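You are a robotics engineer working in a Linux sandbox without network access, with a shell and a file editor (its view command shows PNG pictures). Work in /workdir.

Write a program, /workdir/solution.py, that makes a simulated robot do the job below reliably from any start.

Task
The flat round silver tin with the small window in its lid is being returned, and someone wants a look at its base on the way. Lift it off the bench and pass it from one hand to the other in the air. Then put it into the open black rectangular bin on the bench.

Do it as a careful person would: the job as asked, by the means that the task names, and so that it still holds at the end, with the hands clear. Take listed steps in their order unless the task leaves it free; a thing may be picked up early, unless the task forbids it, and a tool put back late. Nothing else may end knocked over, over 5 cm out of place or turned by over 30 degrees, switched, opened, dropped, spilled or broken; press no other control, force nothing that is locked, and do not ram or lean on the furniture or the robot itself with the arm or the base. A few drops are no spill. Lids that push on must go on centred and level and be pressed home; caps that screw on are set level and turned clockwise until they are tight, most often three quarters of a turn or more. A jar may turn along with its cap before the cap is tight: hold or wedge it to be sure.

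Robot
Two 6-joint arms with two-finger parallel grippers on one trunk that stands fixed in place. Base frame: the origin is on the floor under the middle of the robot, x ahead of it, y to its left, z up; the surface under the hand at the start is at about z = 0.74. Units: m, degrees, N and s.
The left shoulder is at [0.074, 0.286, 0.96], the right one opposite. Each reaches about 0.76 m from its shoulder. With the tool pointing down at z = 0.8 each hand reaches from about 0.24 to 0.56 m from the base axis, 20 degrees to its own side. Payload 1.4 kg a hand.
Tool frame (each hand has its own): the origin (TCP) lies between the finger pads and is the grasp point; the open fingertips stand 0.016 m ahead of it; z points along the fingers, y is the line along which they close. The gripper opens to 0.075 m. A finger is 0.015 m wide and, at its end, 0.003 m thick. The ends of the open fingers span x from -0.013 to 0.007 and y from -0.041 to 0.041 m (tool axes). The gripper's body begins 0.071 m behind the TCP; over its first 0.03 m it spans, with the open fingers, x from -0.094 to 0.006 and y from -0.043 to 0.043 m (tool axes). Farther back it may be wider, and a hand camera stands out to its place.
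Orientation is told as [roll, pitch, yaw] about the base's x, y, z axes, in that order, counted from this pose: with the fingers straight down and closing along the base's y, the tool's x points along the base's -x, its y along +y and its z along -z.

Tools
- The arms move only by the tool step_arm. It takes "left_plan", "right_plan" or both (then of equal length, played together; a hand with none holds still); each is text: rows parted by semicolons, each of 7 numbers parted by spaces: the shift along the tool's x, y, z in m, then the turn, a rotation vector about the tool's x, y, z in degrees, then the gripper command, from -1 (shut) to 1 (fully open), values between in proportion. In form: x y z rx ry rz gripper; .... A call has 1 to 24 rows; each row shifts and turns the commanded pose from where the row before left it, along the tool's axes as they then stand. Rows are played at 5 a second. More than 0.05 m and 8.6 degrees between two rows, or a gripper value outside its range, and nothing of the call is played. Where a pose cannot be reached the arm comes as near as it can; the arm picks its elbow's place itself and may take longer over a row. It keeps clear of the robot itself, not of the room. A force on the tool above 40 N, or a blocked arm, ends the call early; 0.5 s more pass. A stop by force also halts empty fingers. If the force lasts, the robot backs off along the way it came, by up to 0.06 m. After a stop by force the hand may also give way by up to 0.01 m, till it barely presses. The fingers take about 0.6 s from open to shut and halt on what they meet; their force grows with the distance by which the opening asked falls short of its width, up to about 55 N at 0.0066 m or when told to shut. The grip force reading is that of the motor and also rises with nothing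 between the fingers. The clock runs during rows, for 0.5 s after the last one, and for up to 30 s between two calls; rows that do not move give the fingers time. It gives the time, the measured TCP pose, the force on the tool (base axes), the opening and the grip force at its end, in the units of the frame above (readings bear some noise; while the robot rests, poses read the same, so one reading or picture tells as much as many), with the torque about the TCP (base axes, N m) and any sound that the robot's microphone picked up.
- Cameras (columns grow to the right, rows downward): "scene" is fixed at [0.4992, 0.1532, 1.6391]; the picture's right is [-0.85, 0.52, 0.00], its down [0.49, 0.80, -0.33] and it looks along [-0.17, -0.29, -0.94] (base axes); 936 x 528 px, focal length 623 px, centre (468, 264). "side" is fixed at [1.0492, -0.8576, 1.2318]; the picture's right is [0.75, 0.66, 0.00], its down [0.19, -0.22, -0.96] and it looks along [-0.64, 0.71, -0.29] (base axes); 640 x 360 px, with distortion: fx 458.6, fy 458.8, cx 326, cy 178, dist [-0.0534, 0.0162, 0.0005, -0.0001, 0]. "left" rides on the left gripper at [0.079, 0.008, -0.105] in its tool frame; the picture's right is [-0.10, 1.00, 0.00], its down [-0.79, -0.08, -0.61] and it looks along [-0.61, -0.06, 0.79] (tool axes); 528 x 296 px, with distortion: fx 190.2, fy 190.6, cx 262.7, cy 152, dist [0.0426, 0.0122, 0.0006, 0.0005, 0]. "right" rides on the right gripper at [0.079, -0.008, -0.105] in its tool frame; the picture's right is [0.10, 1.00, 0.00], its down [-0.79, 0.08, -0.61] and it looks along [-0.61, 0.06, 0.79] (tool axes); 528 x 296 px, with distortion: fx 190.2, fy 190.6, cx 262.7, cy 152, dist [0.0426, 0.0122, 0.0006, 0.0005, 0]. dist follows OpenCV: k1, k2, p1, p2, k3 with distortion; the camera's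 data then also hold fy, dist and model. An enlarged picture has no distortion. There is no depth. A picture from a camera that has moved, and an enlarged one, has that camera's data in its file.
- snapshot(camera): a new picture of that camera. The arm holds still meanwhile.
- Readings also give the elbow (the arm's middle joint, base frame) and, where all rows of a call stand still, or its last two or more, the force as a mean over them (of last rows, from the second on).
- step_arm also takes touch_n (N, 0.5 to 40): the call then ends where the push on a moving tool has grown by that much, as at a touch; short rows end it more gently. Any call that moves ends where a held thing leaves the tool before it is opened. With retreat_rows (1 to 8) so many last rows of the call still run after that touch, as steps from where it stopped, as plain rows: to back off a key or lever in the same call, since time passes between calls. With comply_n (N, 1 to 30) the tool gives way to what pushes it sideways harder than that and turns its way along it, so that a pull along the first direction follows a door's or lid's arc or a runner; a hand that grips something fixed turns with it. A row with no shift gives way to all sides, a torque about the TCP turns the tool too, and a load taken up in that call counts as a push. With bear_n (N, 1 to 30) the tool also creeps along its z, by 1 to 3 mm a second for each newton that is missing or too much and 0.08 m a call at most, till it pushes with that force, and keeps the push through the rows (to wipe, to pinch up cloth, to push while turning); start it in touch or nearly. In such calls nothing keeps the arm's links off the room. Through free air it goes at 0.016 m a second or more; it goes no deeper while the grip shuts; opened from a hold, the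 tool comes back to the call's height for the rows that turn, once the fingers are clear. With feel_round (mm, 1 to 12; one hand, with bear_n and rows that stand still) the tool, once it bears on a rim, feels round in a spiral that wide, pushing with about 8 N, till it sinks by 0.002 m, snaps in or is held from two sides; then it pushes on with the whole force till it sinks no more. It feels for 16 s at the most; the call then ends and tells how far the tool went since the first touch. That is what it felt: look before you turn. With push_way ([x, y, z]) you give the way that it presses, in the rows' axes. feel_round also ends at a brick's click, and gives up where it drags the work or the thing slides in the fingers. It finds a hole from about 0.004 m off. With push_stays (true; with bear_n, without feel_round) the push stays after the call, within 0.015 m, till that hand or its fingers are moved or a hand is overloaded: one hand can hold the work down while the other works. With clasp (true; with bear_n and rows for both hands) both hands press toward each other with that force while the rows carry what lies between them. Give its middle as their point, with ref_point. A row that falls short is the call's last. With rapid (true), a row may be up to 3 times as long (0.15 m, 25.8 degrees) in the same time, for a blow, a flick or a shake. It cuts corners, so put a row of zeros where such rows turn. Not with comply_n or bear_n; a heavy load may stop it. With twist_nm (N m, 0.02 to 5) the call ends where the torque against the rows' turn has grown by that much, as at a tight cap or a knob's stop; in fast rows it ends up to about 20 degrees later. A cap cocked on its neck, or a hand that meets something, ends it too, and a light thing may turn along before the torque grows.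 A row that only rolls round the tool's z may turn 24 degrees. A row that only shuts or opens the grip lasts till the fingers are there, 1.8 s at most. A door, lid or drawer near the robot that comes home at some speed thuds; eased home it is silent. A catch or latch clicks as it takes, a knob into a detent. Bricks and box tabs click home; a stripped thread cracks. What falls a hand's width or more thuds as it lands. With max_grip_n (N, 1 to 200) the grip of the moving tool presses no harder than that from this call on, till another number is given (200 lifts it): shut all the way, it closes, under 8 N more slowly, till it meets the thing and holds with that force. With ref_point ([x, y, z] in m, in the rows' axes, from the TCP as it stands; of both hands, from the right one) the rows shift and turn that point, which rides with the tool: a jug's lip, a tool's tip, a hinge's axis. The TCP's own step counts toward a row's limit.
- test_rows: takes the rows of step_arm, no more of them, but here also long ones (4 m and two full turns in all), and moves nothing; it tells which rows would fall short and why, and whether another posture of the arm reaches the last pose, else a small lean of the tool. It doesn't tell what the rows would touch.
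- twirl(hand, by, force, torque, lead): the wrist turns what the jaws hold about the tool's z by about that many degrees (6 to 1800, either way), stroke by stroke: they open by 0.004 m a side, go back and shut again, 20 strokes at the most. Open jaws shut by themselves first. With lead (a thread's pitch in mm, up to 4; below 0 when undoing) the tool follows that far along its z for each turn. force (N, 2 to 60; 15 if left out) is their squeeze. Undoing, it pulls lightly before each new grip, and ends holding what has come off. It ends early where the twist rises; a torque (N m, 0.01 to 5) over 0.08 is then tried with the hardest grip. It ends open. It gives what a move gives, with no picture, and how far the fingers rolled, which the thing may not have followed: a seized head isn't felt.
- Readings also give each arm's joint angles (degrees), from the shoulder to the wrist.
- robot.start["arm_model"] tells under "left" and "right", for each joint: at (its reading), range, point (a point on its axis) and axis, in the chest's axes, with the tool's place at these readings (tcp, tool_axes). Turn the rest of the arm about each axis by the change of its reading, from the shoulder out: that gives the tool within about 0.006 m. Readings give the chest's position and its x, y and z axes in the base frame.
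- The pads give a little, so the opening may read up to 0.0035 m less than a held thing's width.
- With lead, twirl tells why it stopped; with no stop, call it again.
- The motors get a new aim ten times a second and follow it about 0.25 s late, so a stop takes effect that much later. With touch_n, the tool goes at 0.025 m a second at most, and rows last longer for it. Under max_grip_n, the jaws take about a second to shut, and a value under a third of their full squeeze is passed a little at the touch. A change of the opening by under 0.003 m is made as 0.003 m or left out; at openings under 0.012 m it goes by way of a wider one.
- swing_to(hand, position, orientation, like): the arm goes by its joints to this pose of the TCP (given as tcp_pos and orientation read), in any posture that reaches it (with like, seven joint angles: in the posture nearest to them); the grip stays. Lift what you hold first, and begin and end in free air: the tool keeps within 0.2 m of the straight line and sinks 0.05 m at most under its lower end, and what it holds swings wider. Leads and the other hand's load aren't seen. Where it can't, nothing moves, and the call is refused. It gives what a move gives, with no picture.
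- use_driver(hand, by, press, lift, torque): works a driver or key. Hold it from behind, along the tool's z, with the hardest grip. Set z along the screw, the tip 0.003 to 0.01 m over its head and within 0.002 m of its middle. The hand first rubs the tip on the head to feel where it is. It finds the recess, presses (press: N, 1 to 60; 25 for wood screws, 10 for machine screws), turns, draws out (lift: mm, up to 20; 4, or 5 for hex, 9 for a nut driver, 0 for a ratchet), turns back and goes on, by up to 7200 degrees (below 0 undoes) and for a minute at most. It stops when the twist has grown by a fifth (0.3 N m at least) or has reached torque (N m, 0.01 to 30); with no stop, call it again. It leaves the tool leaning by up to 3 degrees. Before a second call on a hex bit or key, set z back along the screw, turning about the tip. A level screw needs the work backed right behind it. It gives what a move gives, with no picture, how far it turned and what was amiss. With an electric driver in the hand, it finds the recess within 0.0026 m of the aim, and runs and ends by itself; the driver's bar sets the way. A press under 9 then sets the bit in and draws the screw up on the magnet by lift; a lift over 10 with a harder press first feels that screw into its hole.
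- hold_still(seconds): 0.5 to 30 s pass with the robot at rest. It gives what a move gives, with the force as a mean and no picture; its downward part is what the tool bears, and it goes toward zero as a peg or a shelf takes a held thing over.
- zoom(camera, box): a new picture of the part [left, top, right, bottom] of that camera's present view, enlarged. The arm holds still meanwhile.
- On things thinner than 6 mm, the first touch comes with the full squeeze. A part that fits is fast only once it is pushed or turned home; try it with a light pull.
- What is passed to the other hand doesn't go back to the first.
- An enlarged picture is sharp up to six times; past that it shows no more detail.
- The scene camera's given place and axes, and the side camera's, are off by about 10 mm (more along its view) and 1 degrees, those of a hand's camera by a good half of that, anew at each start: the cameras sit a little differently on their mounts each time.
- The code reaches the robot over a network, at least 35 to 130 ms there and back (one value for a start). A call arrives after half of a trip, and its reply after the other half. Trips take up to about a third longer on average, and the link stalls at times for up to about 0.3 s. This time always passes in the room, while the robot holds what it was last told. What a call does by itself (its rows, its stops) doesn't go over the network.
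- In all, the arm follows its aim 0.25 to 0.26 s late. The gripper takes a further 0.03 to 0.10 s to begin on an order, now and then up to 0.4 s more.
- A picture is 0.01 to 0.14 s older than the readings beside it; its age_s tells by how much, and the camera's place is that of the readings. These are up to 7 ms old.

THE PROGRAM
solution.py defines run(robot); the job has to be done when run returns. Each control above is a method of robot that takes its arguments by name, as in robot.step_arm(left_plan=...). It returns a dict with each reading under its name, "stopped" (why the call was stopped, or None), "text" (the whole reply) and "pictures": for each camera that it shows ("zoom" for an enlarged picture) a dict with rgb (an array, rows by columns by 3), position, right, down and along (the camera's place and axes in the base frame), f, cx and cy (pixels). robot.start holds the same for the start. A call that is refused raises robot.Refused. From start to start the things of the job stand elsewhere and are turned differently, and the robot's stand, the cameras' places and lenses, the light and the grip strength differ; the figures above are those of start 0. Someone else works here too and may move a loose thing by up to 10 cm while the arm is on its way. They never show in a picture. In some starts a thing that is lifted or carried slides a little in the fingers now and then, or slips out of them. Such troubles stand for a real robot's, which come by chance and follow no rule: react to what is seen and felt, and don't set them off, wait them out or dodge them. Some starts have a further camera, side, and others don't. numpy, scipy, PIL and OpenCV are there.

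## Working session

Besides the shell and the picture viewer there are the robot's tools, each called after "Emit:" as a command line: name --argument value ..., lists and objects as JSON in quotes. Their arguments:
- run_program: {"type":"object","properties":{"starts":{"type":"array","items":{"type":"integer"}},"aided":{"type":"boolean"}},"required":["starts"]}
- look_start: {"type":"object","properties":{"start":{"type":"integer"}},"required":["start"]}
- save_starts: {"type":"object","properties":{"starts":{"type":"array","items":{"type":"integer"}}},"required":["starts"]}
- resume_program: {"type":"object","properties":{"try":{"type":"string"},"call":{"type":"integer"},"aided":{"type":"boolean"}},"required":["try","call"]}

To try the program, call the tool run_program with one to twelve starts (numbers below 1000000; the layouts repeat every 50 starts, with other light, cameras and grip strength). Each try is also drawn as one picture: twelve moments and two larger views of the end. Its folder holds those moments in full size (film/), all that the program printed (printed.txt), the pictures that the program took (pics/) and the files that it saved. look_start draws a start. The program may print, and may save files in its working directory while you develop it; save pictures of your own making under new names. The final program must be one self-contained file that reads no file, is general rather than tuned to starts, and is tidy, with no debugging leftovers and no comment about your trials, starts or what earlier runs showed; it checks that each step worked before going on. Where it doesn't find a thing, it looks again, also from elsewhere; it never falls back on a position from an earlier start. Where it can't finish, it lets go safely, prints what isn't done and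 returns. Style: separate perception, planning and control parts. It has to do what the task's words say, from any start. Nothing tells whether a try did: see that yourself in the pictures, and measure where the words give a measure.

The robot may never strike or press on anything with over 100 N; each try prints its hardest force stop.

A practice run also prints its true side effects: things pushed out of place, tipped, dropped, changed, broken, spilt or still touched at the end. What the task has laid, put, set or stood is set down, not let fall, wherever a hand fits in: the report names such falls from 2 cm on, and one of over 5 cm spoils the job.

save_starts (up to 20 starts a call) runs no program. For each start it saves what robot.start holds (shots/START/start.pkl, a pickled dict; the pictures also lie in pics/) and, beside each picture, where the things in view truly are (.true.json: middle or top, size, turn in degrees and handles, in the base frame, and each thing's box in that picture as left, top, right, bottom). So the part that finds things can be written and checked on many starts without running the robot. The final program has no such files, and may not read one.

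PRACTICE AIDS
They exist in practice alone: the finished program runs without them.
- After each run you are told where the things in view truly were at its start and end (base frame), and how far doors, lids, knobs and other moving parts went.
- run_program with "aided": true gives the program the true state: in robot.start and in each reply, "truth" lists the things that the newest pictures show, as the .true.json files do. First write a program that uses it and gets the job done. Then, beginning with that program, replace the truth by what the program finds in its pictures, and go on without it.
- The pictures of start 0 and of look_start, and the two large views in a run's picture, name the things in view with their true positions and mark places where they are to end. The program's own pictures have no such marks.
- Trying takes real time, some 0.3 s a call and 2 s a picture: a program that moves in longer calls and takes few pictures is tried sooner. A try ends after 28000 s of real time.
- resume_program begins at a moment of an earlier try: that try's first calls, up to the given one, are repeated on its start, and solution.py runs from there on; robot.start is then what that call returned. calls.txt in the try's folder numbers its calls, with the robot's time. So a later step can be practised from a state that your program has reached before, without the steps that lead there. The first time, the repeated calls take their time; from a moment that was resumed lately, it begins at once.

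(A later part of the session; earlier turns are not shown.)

View /tmp/ends.png

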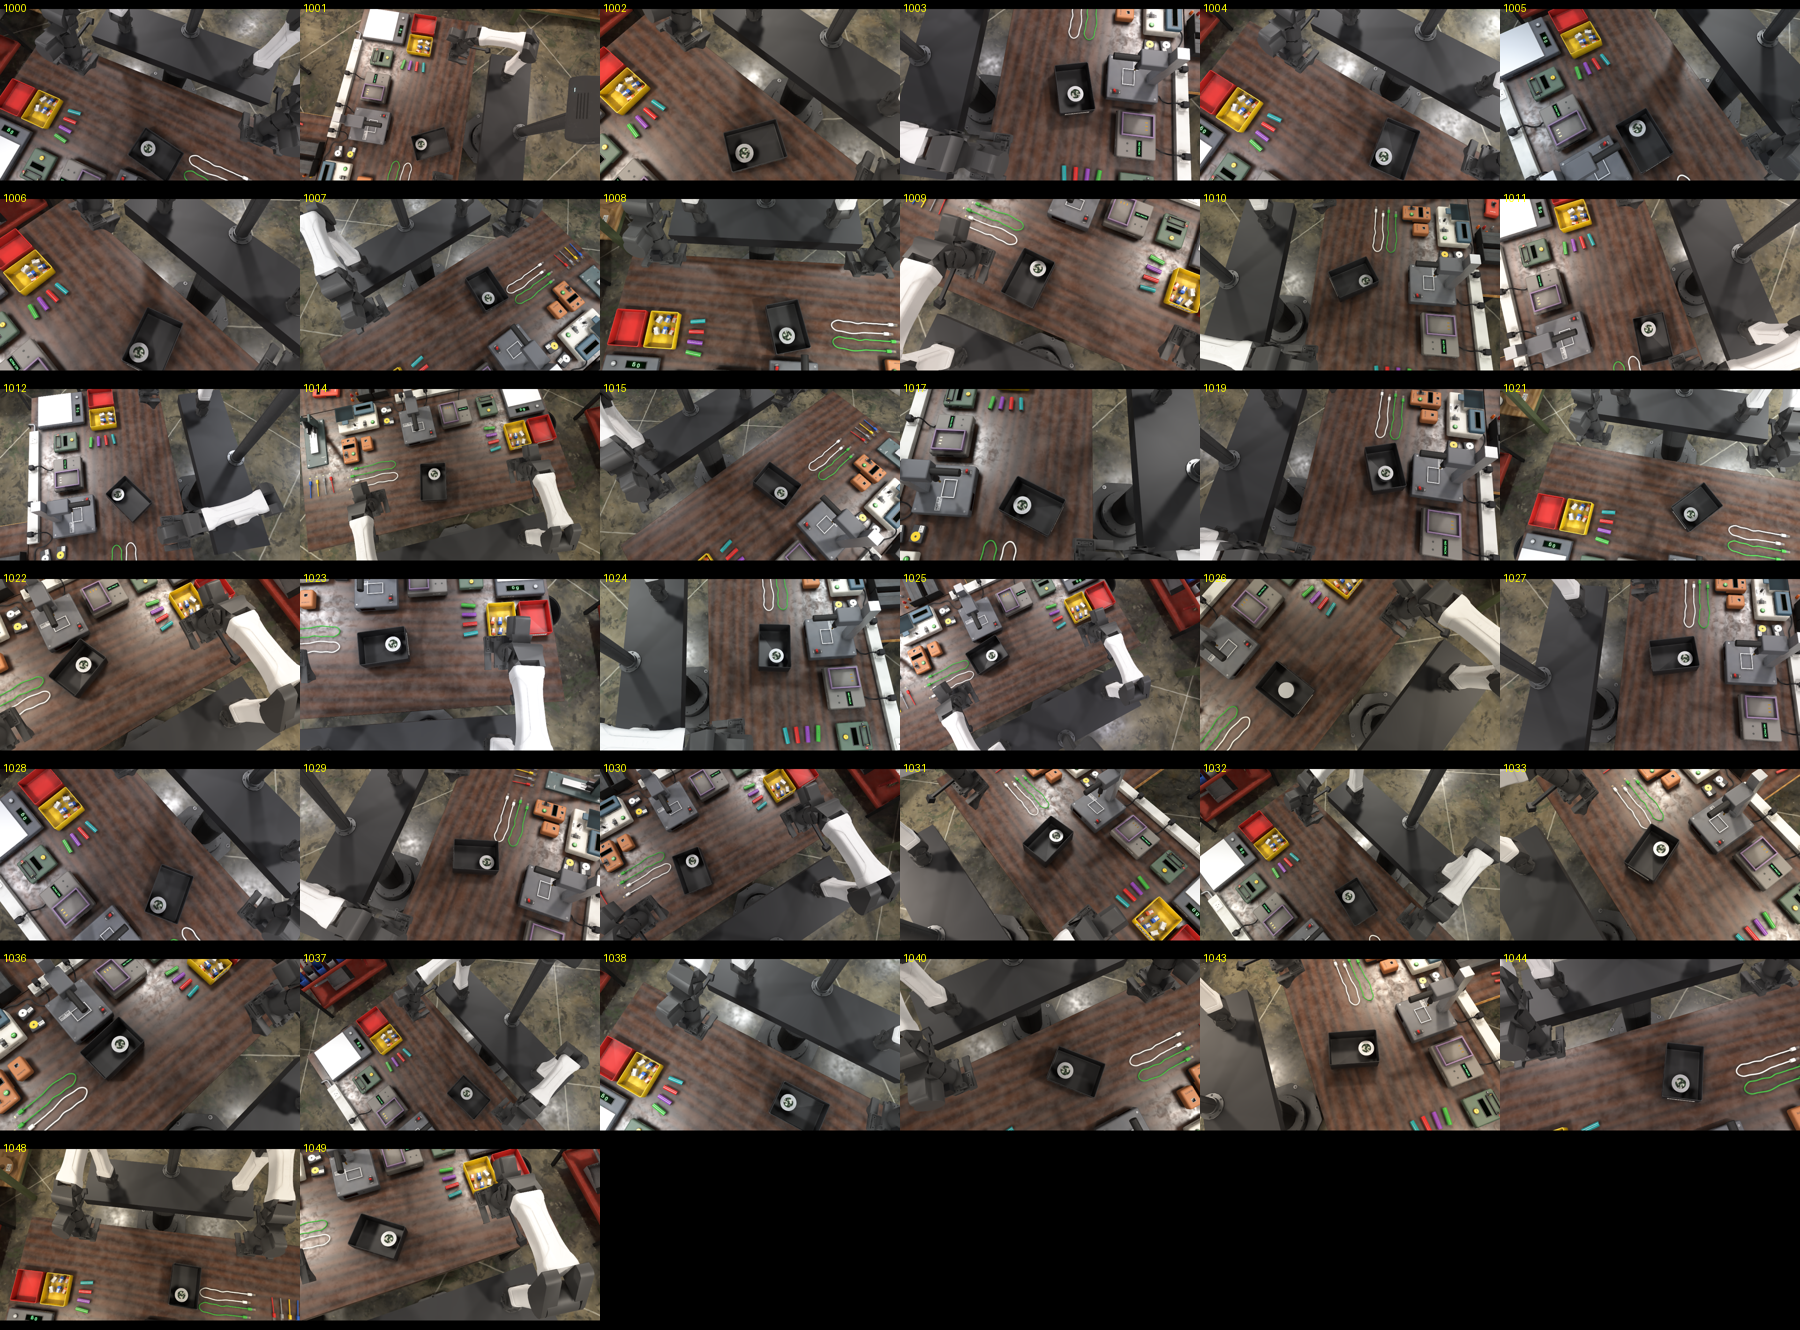

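View /tmp/slips_a.png

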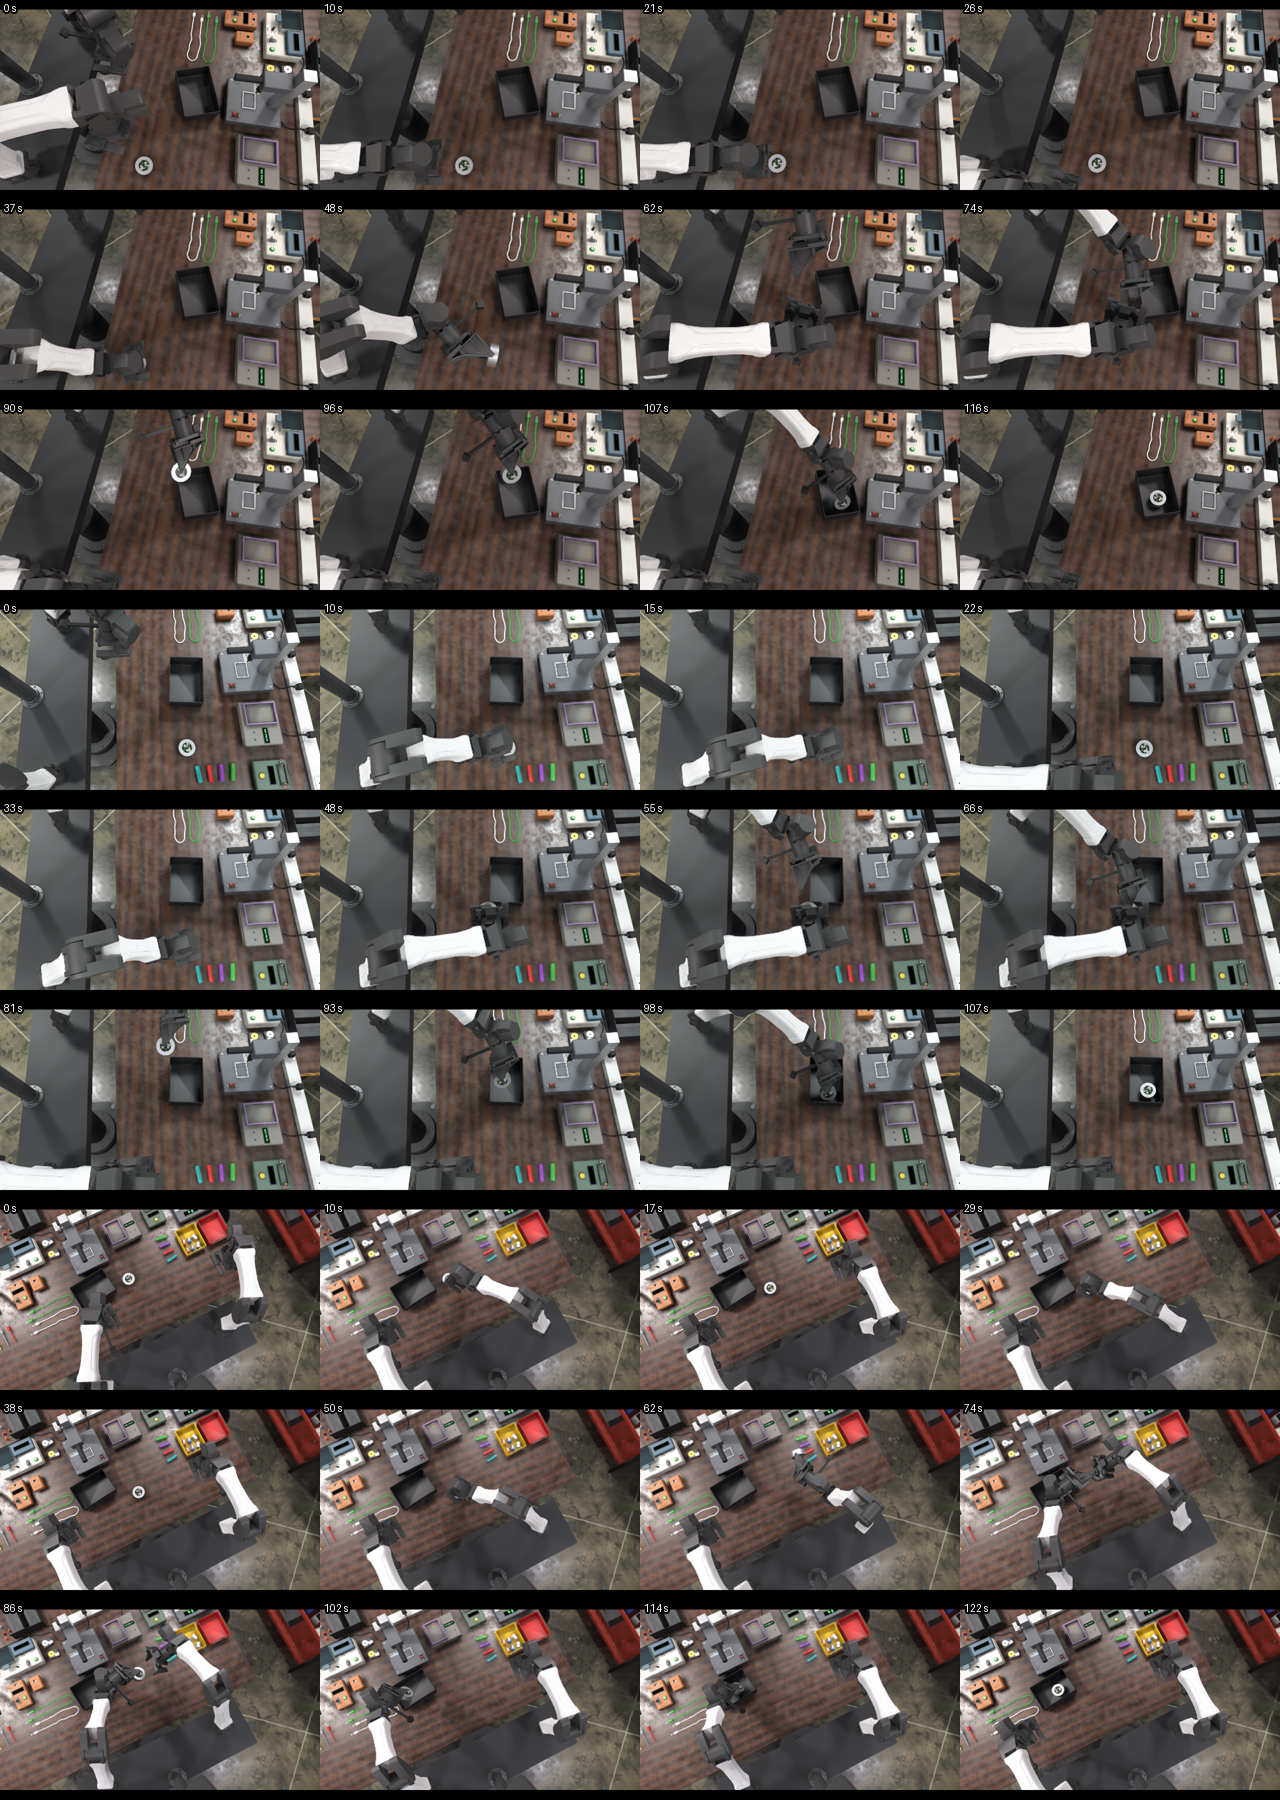

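View /tmp/slips_b.png

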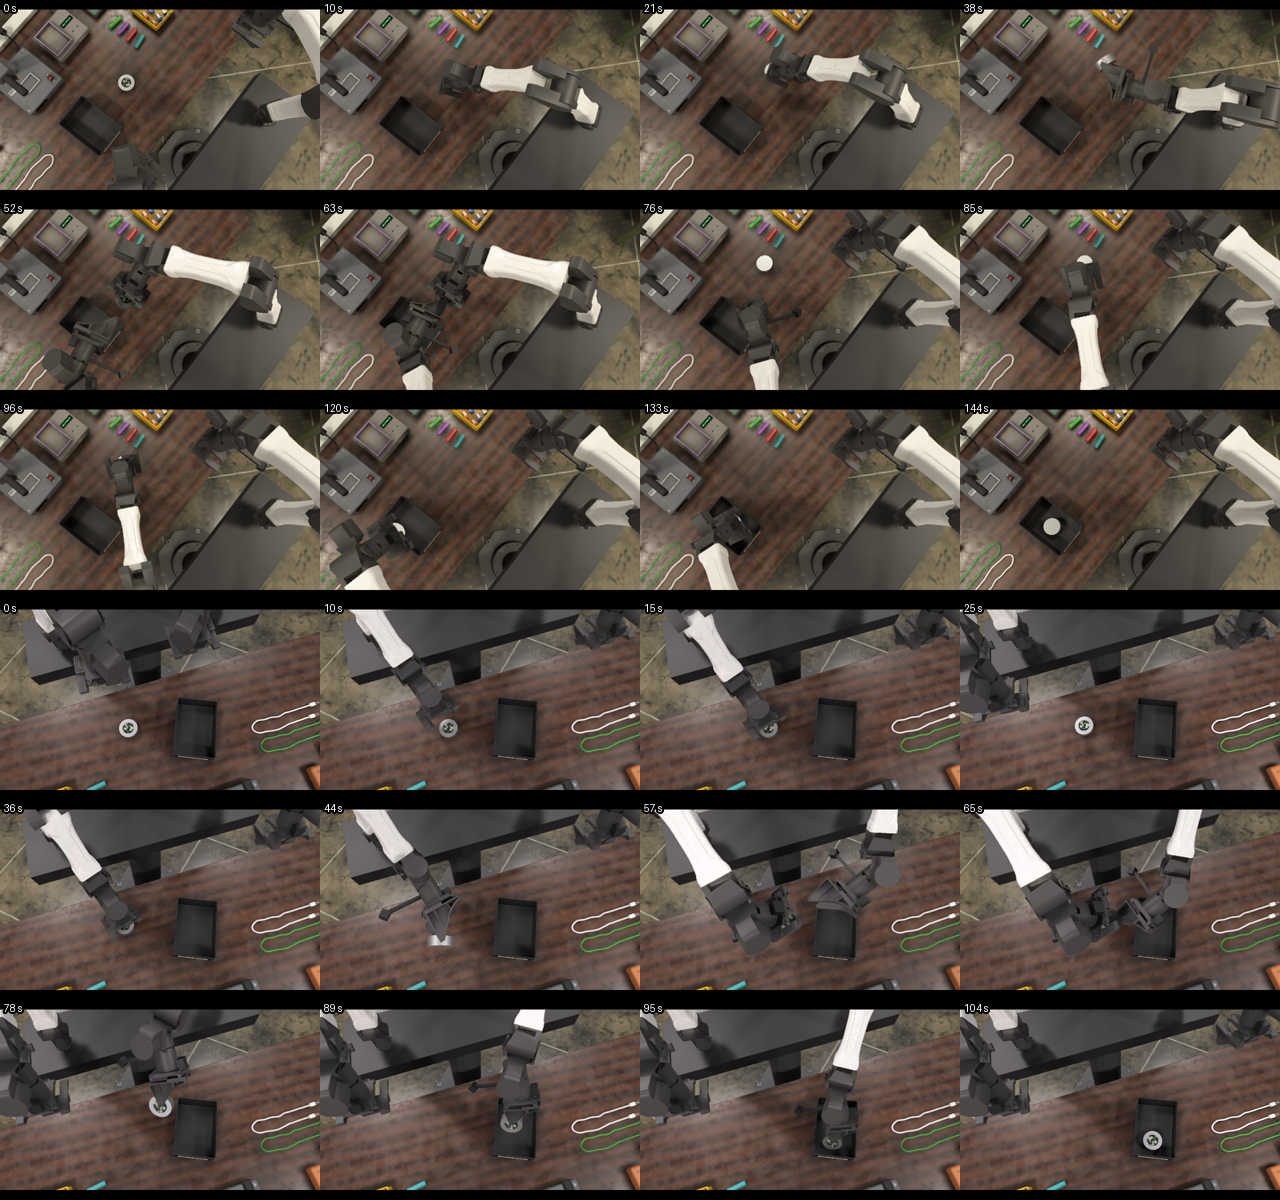

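View /tmp/passes_a.png

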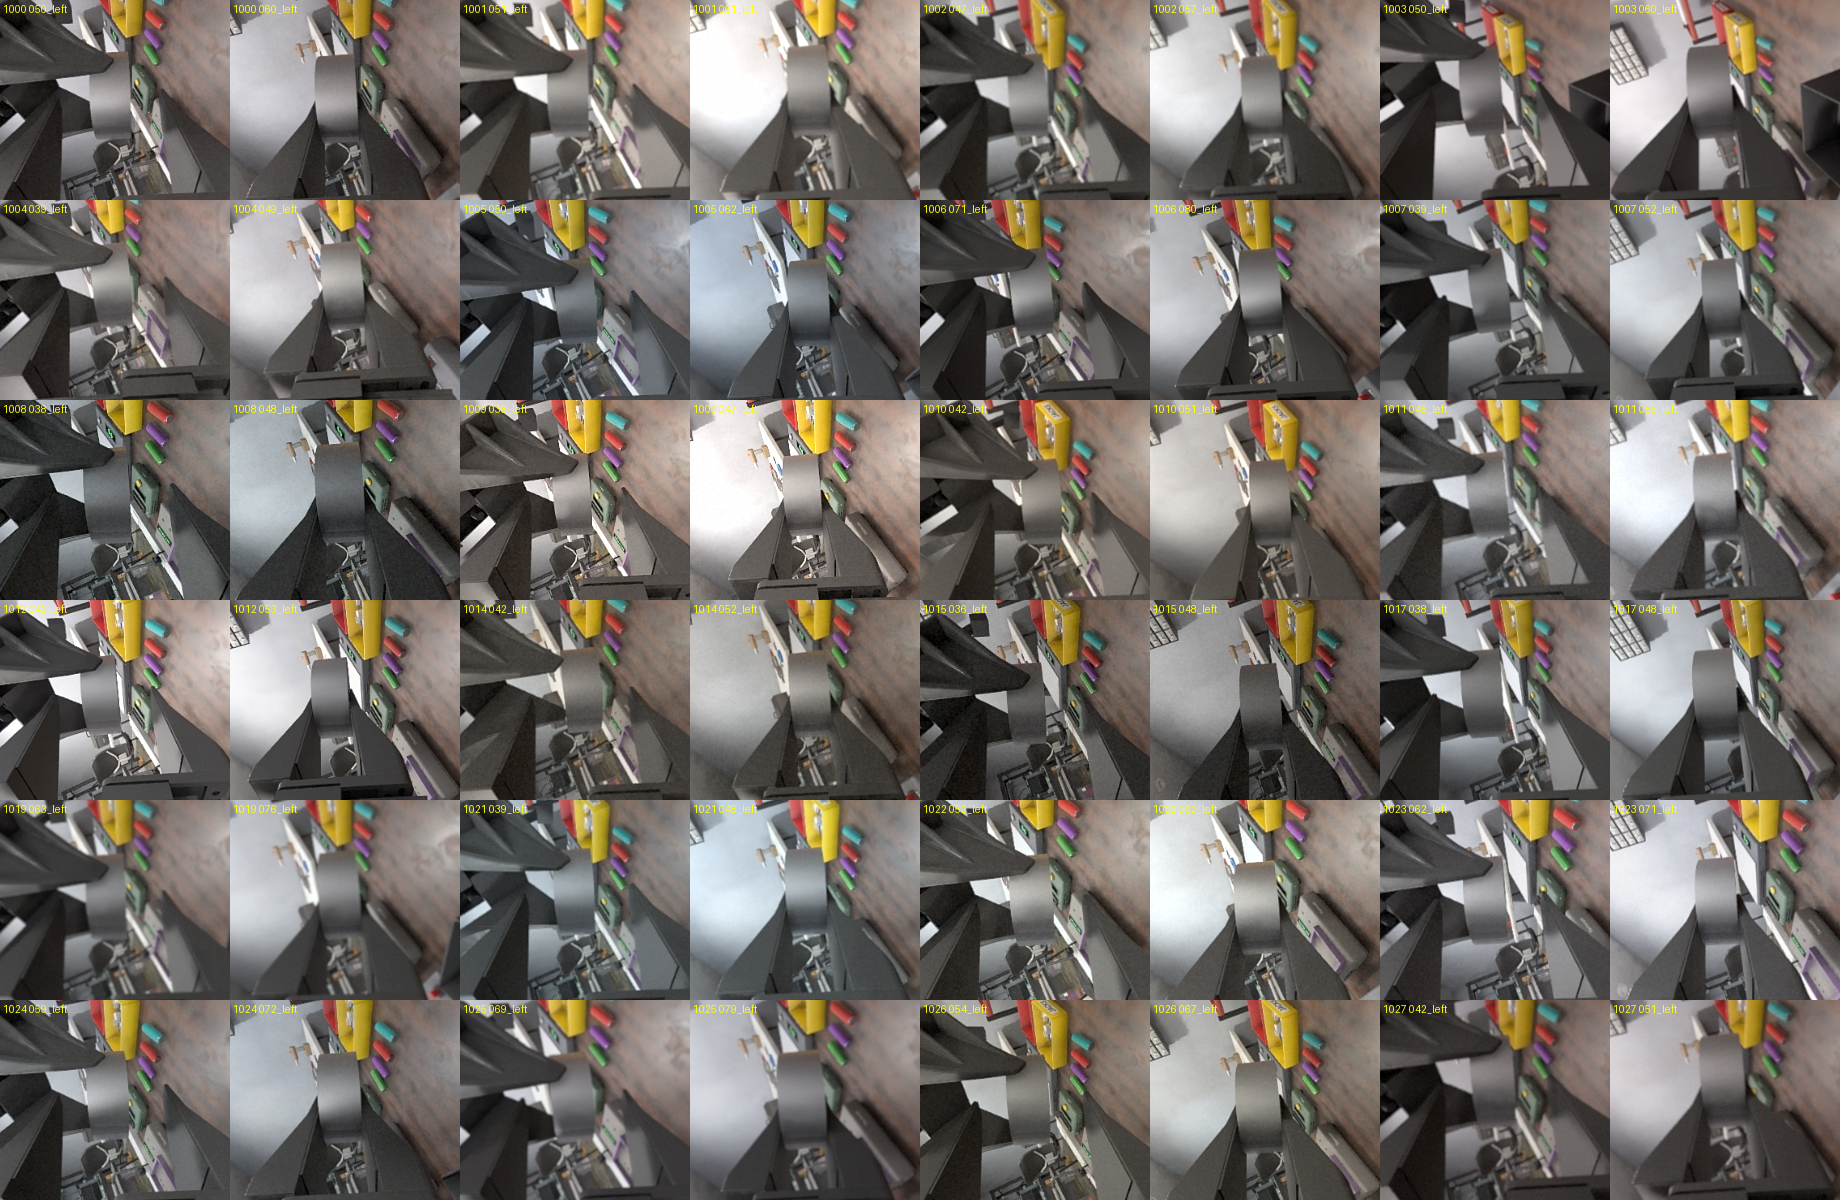

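View /tmp/passes_b.png

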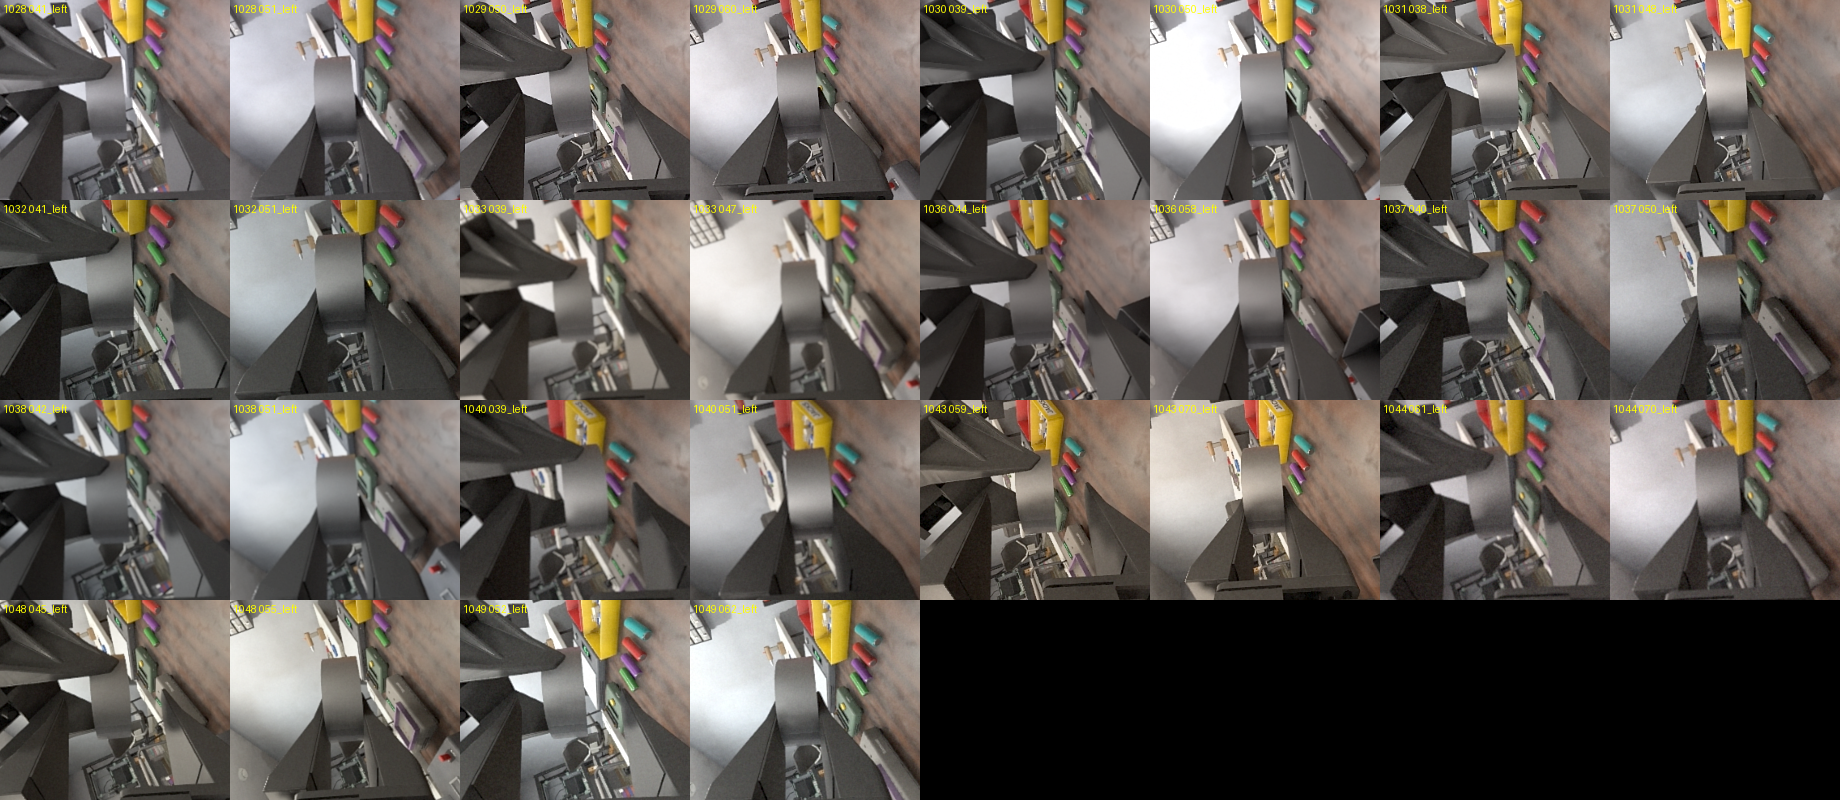

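```bash
cd /workdir && cmp solution.py runs/060_start1049/solution.py && echo "solution.py = last tried"; D=$(ls -d runs/054_* runs/055_* runs/058_* runs/059_* runs/060_*); echo $D | wc -w; for d in $D; do cat $d/printed.txt; done | sort | uniq -c; for d in $D; do grep -l slipped $d/printed.txt; done; grep -nE "open\(['\"]|pickle|truth|imwrite|\.save\(" solution.py
```

```text
solution.py = last tried
50
     50 Done: the tin was passed from hand to hand and lies in the bin.
      1 Setback: the right hand can't get to where it is needed.
     15 Setback: the tin has moved.
      1 Setback: the tin slipped out of the left hand.
      6 Setback: the tin slipped out of the right hand.
runs/054_start1039/printed.txt
runs/055_start1006/printed.txt
runs/058_start1019/printed.txt
runs/058_start1024/printed.txt
runs/058_start1025/printed.txt
runs/058_start1026/printed.txt
runs/059_start1044/printed.txt
```

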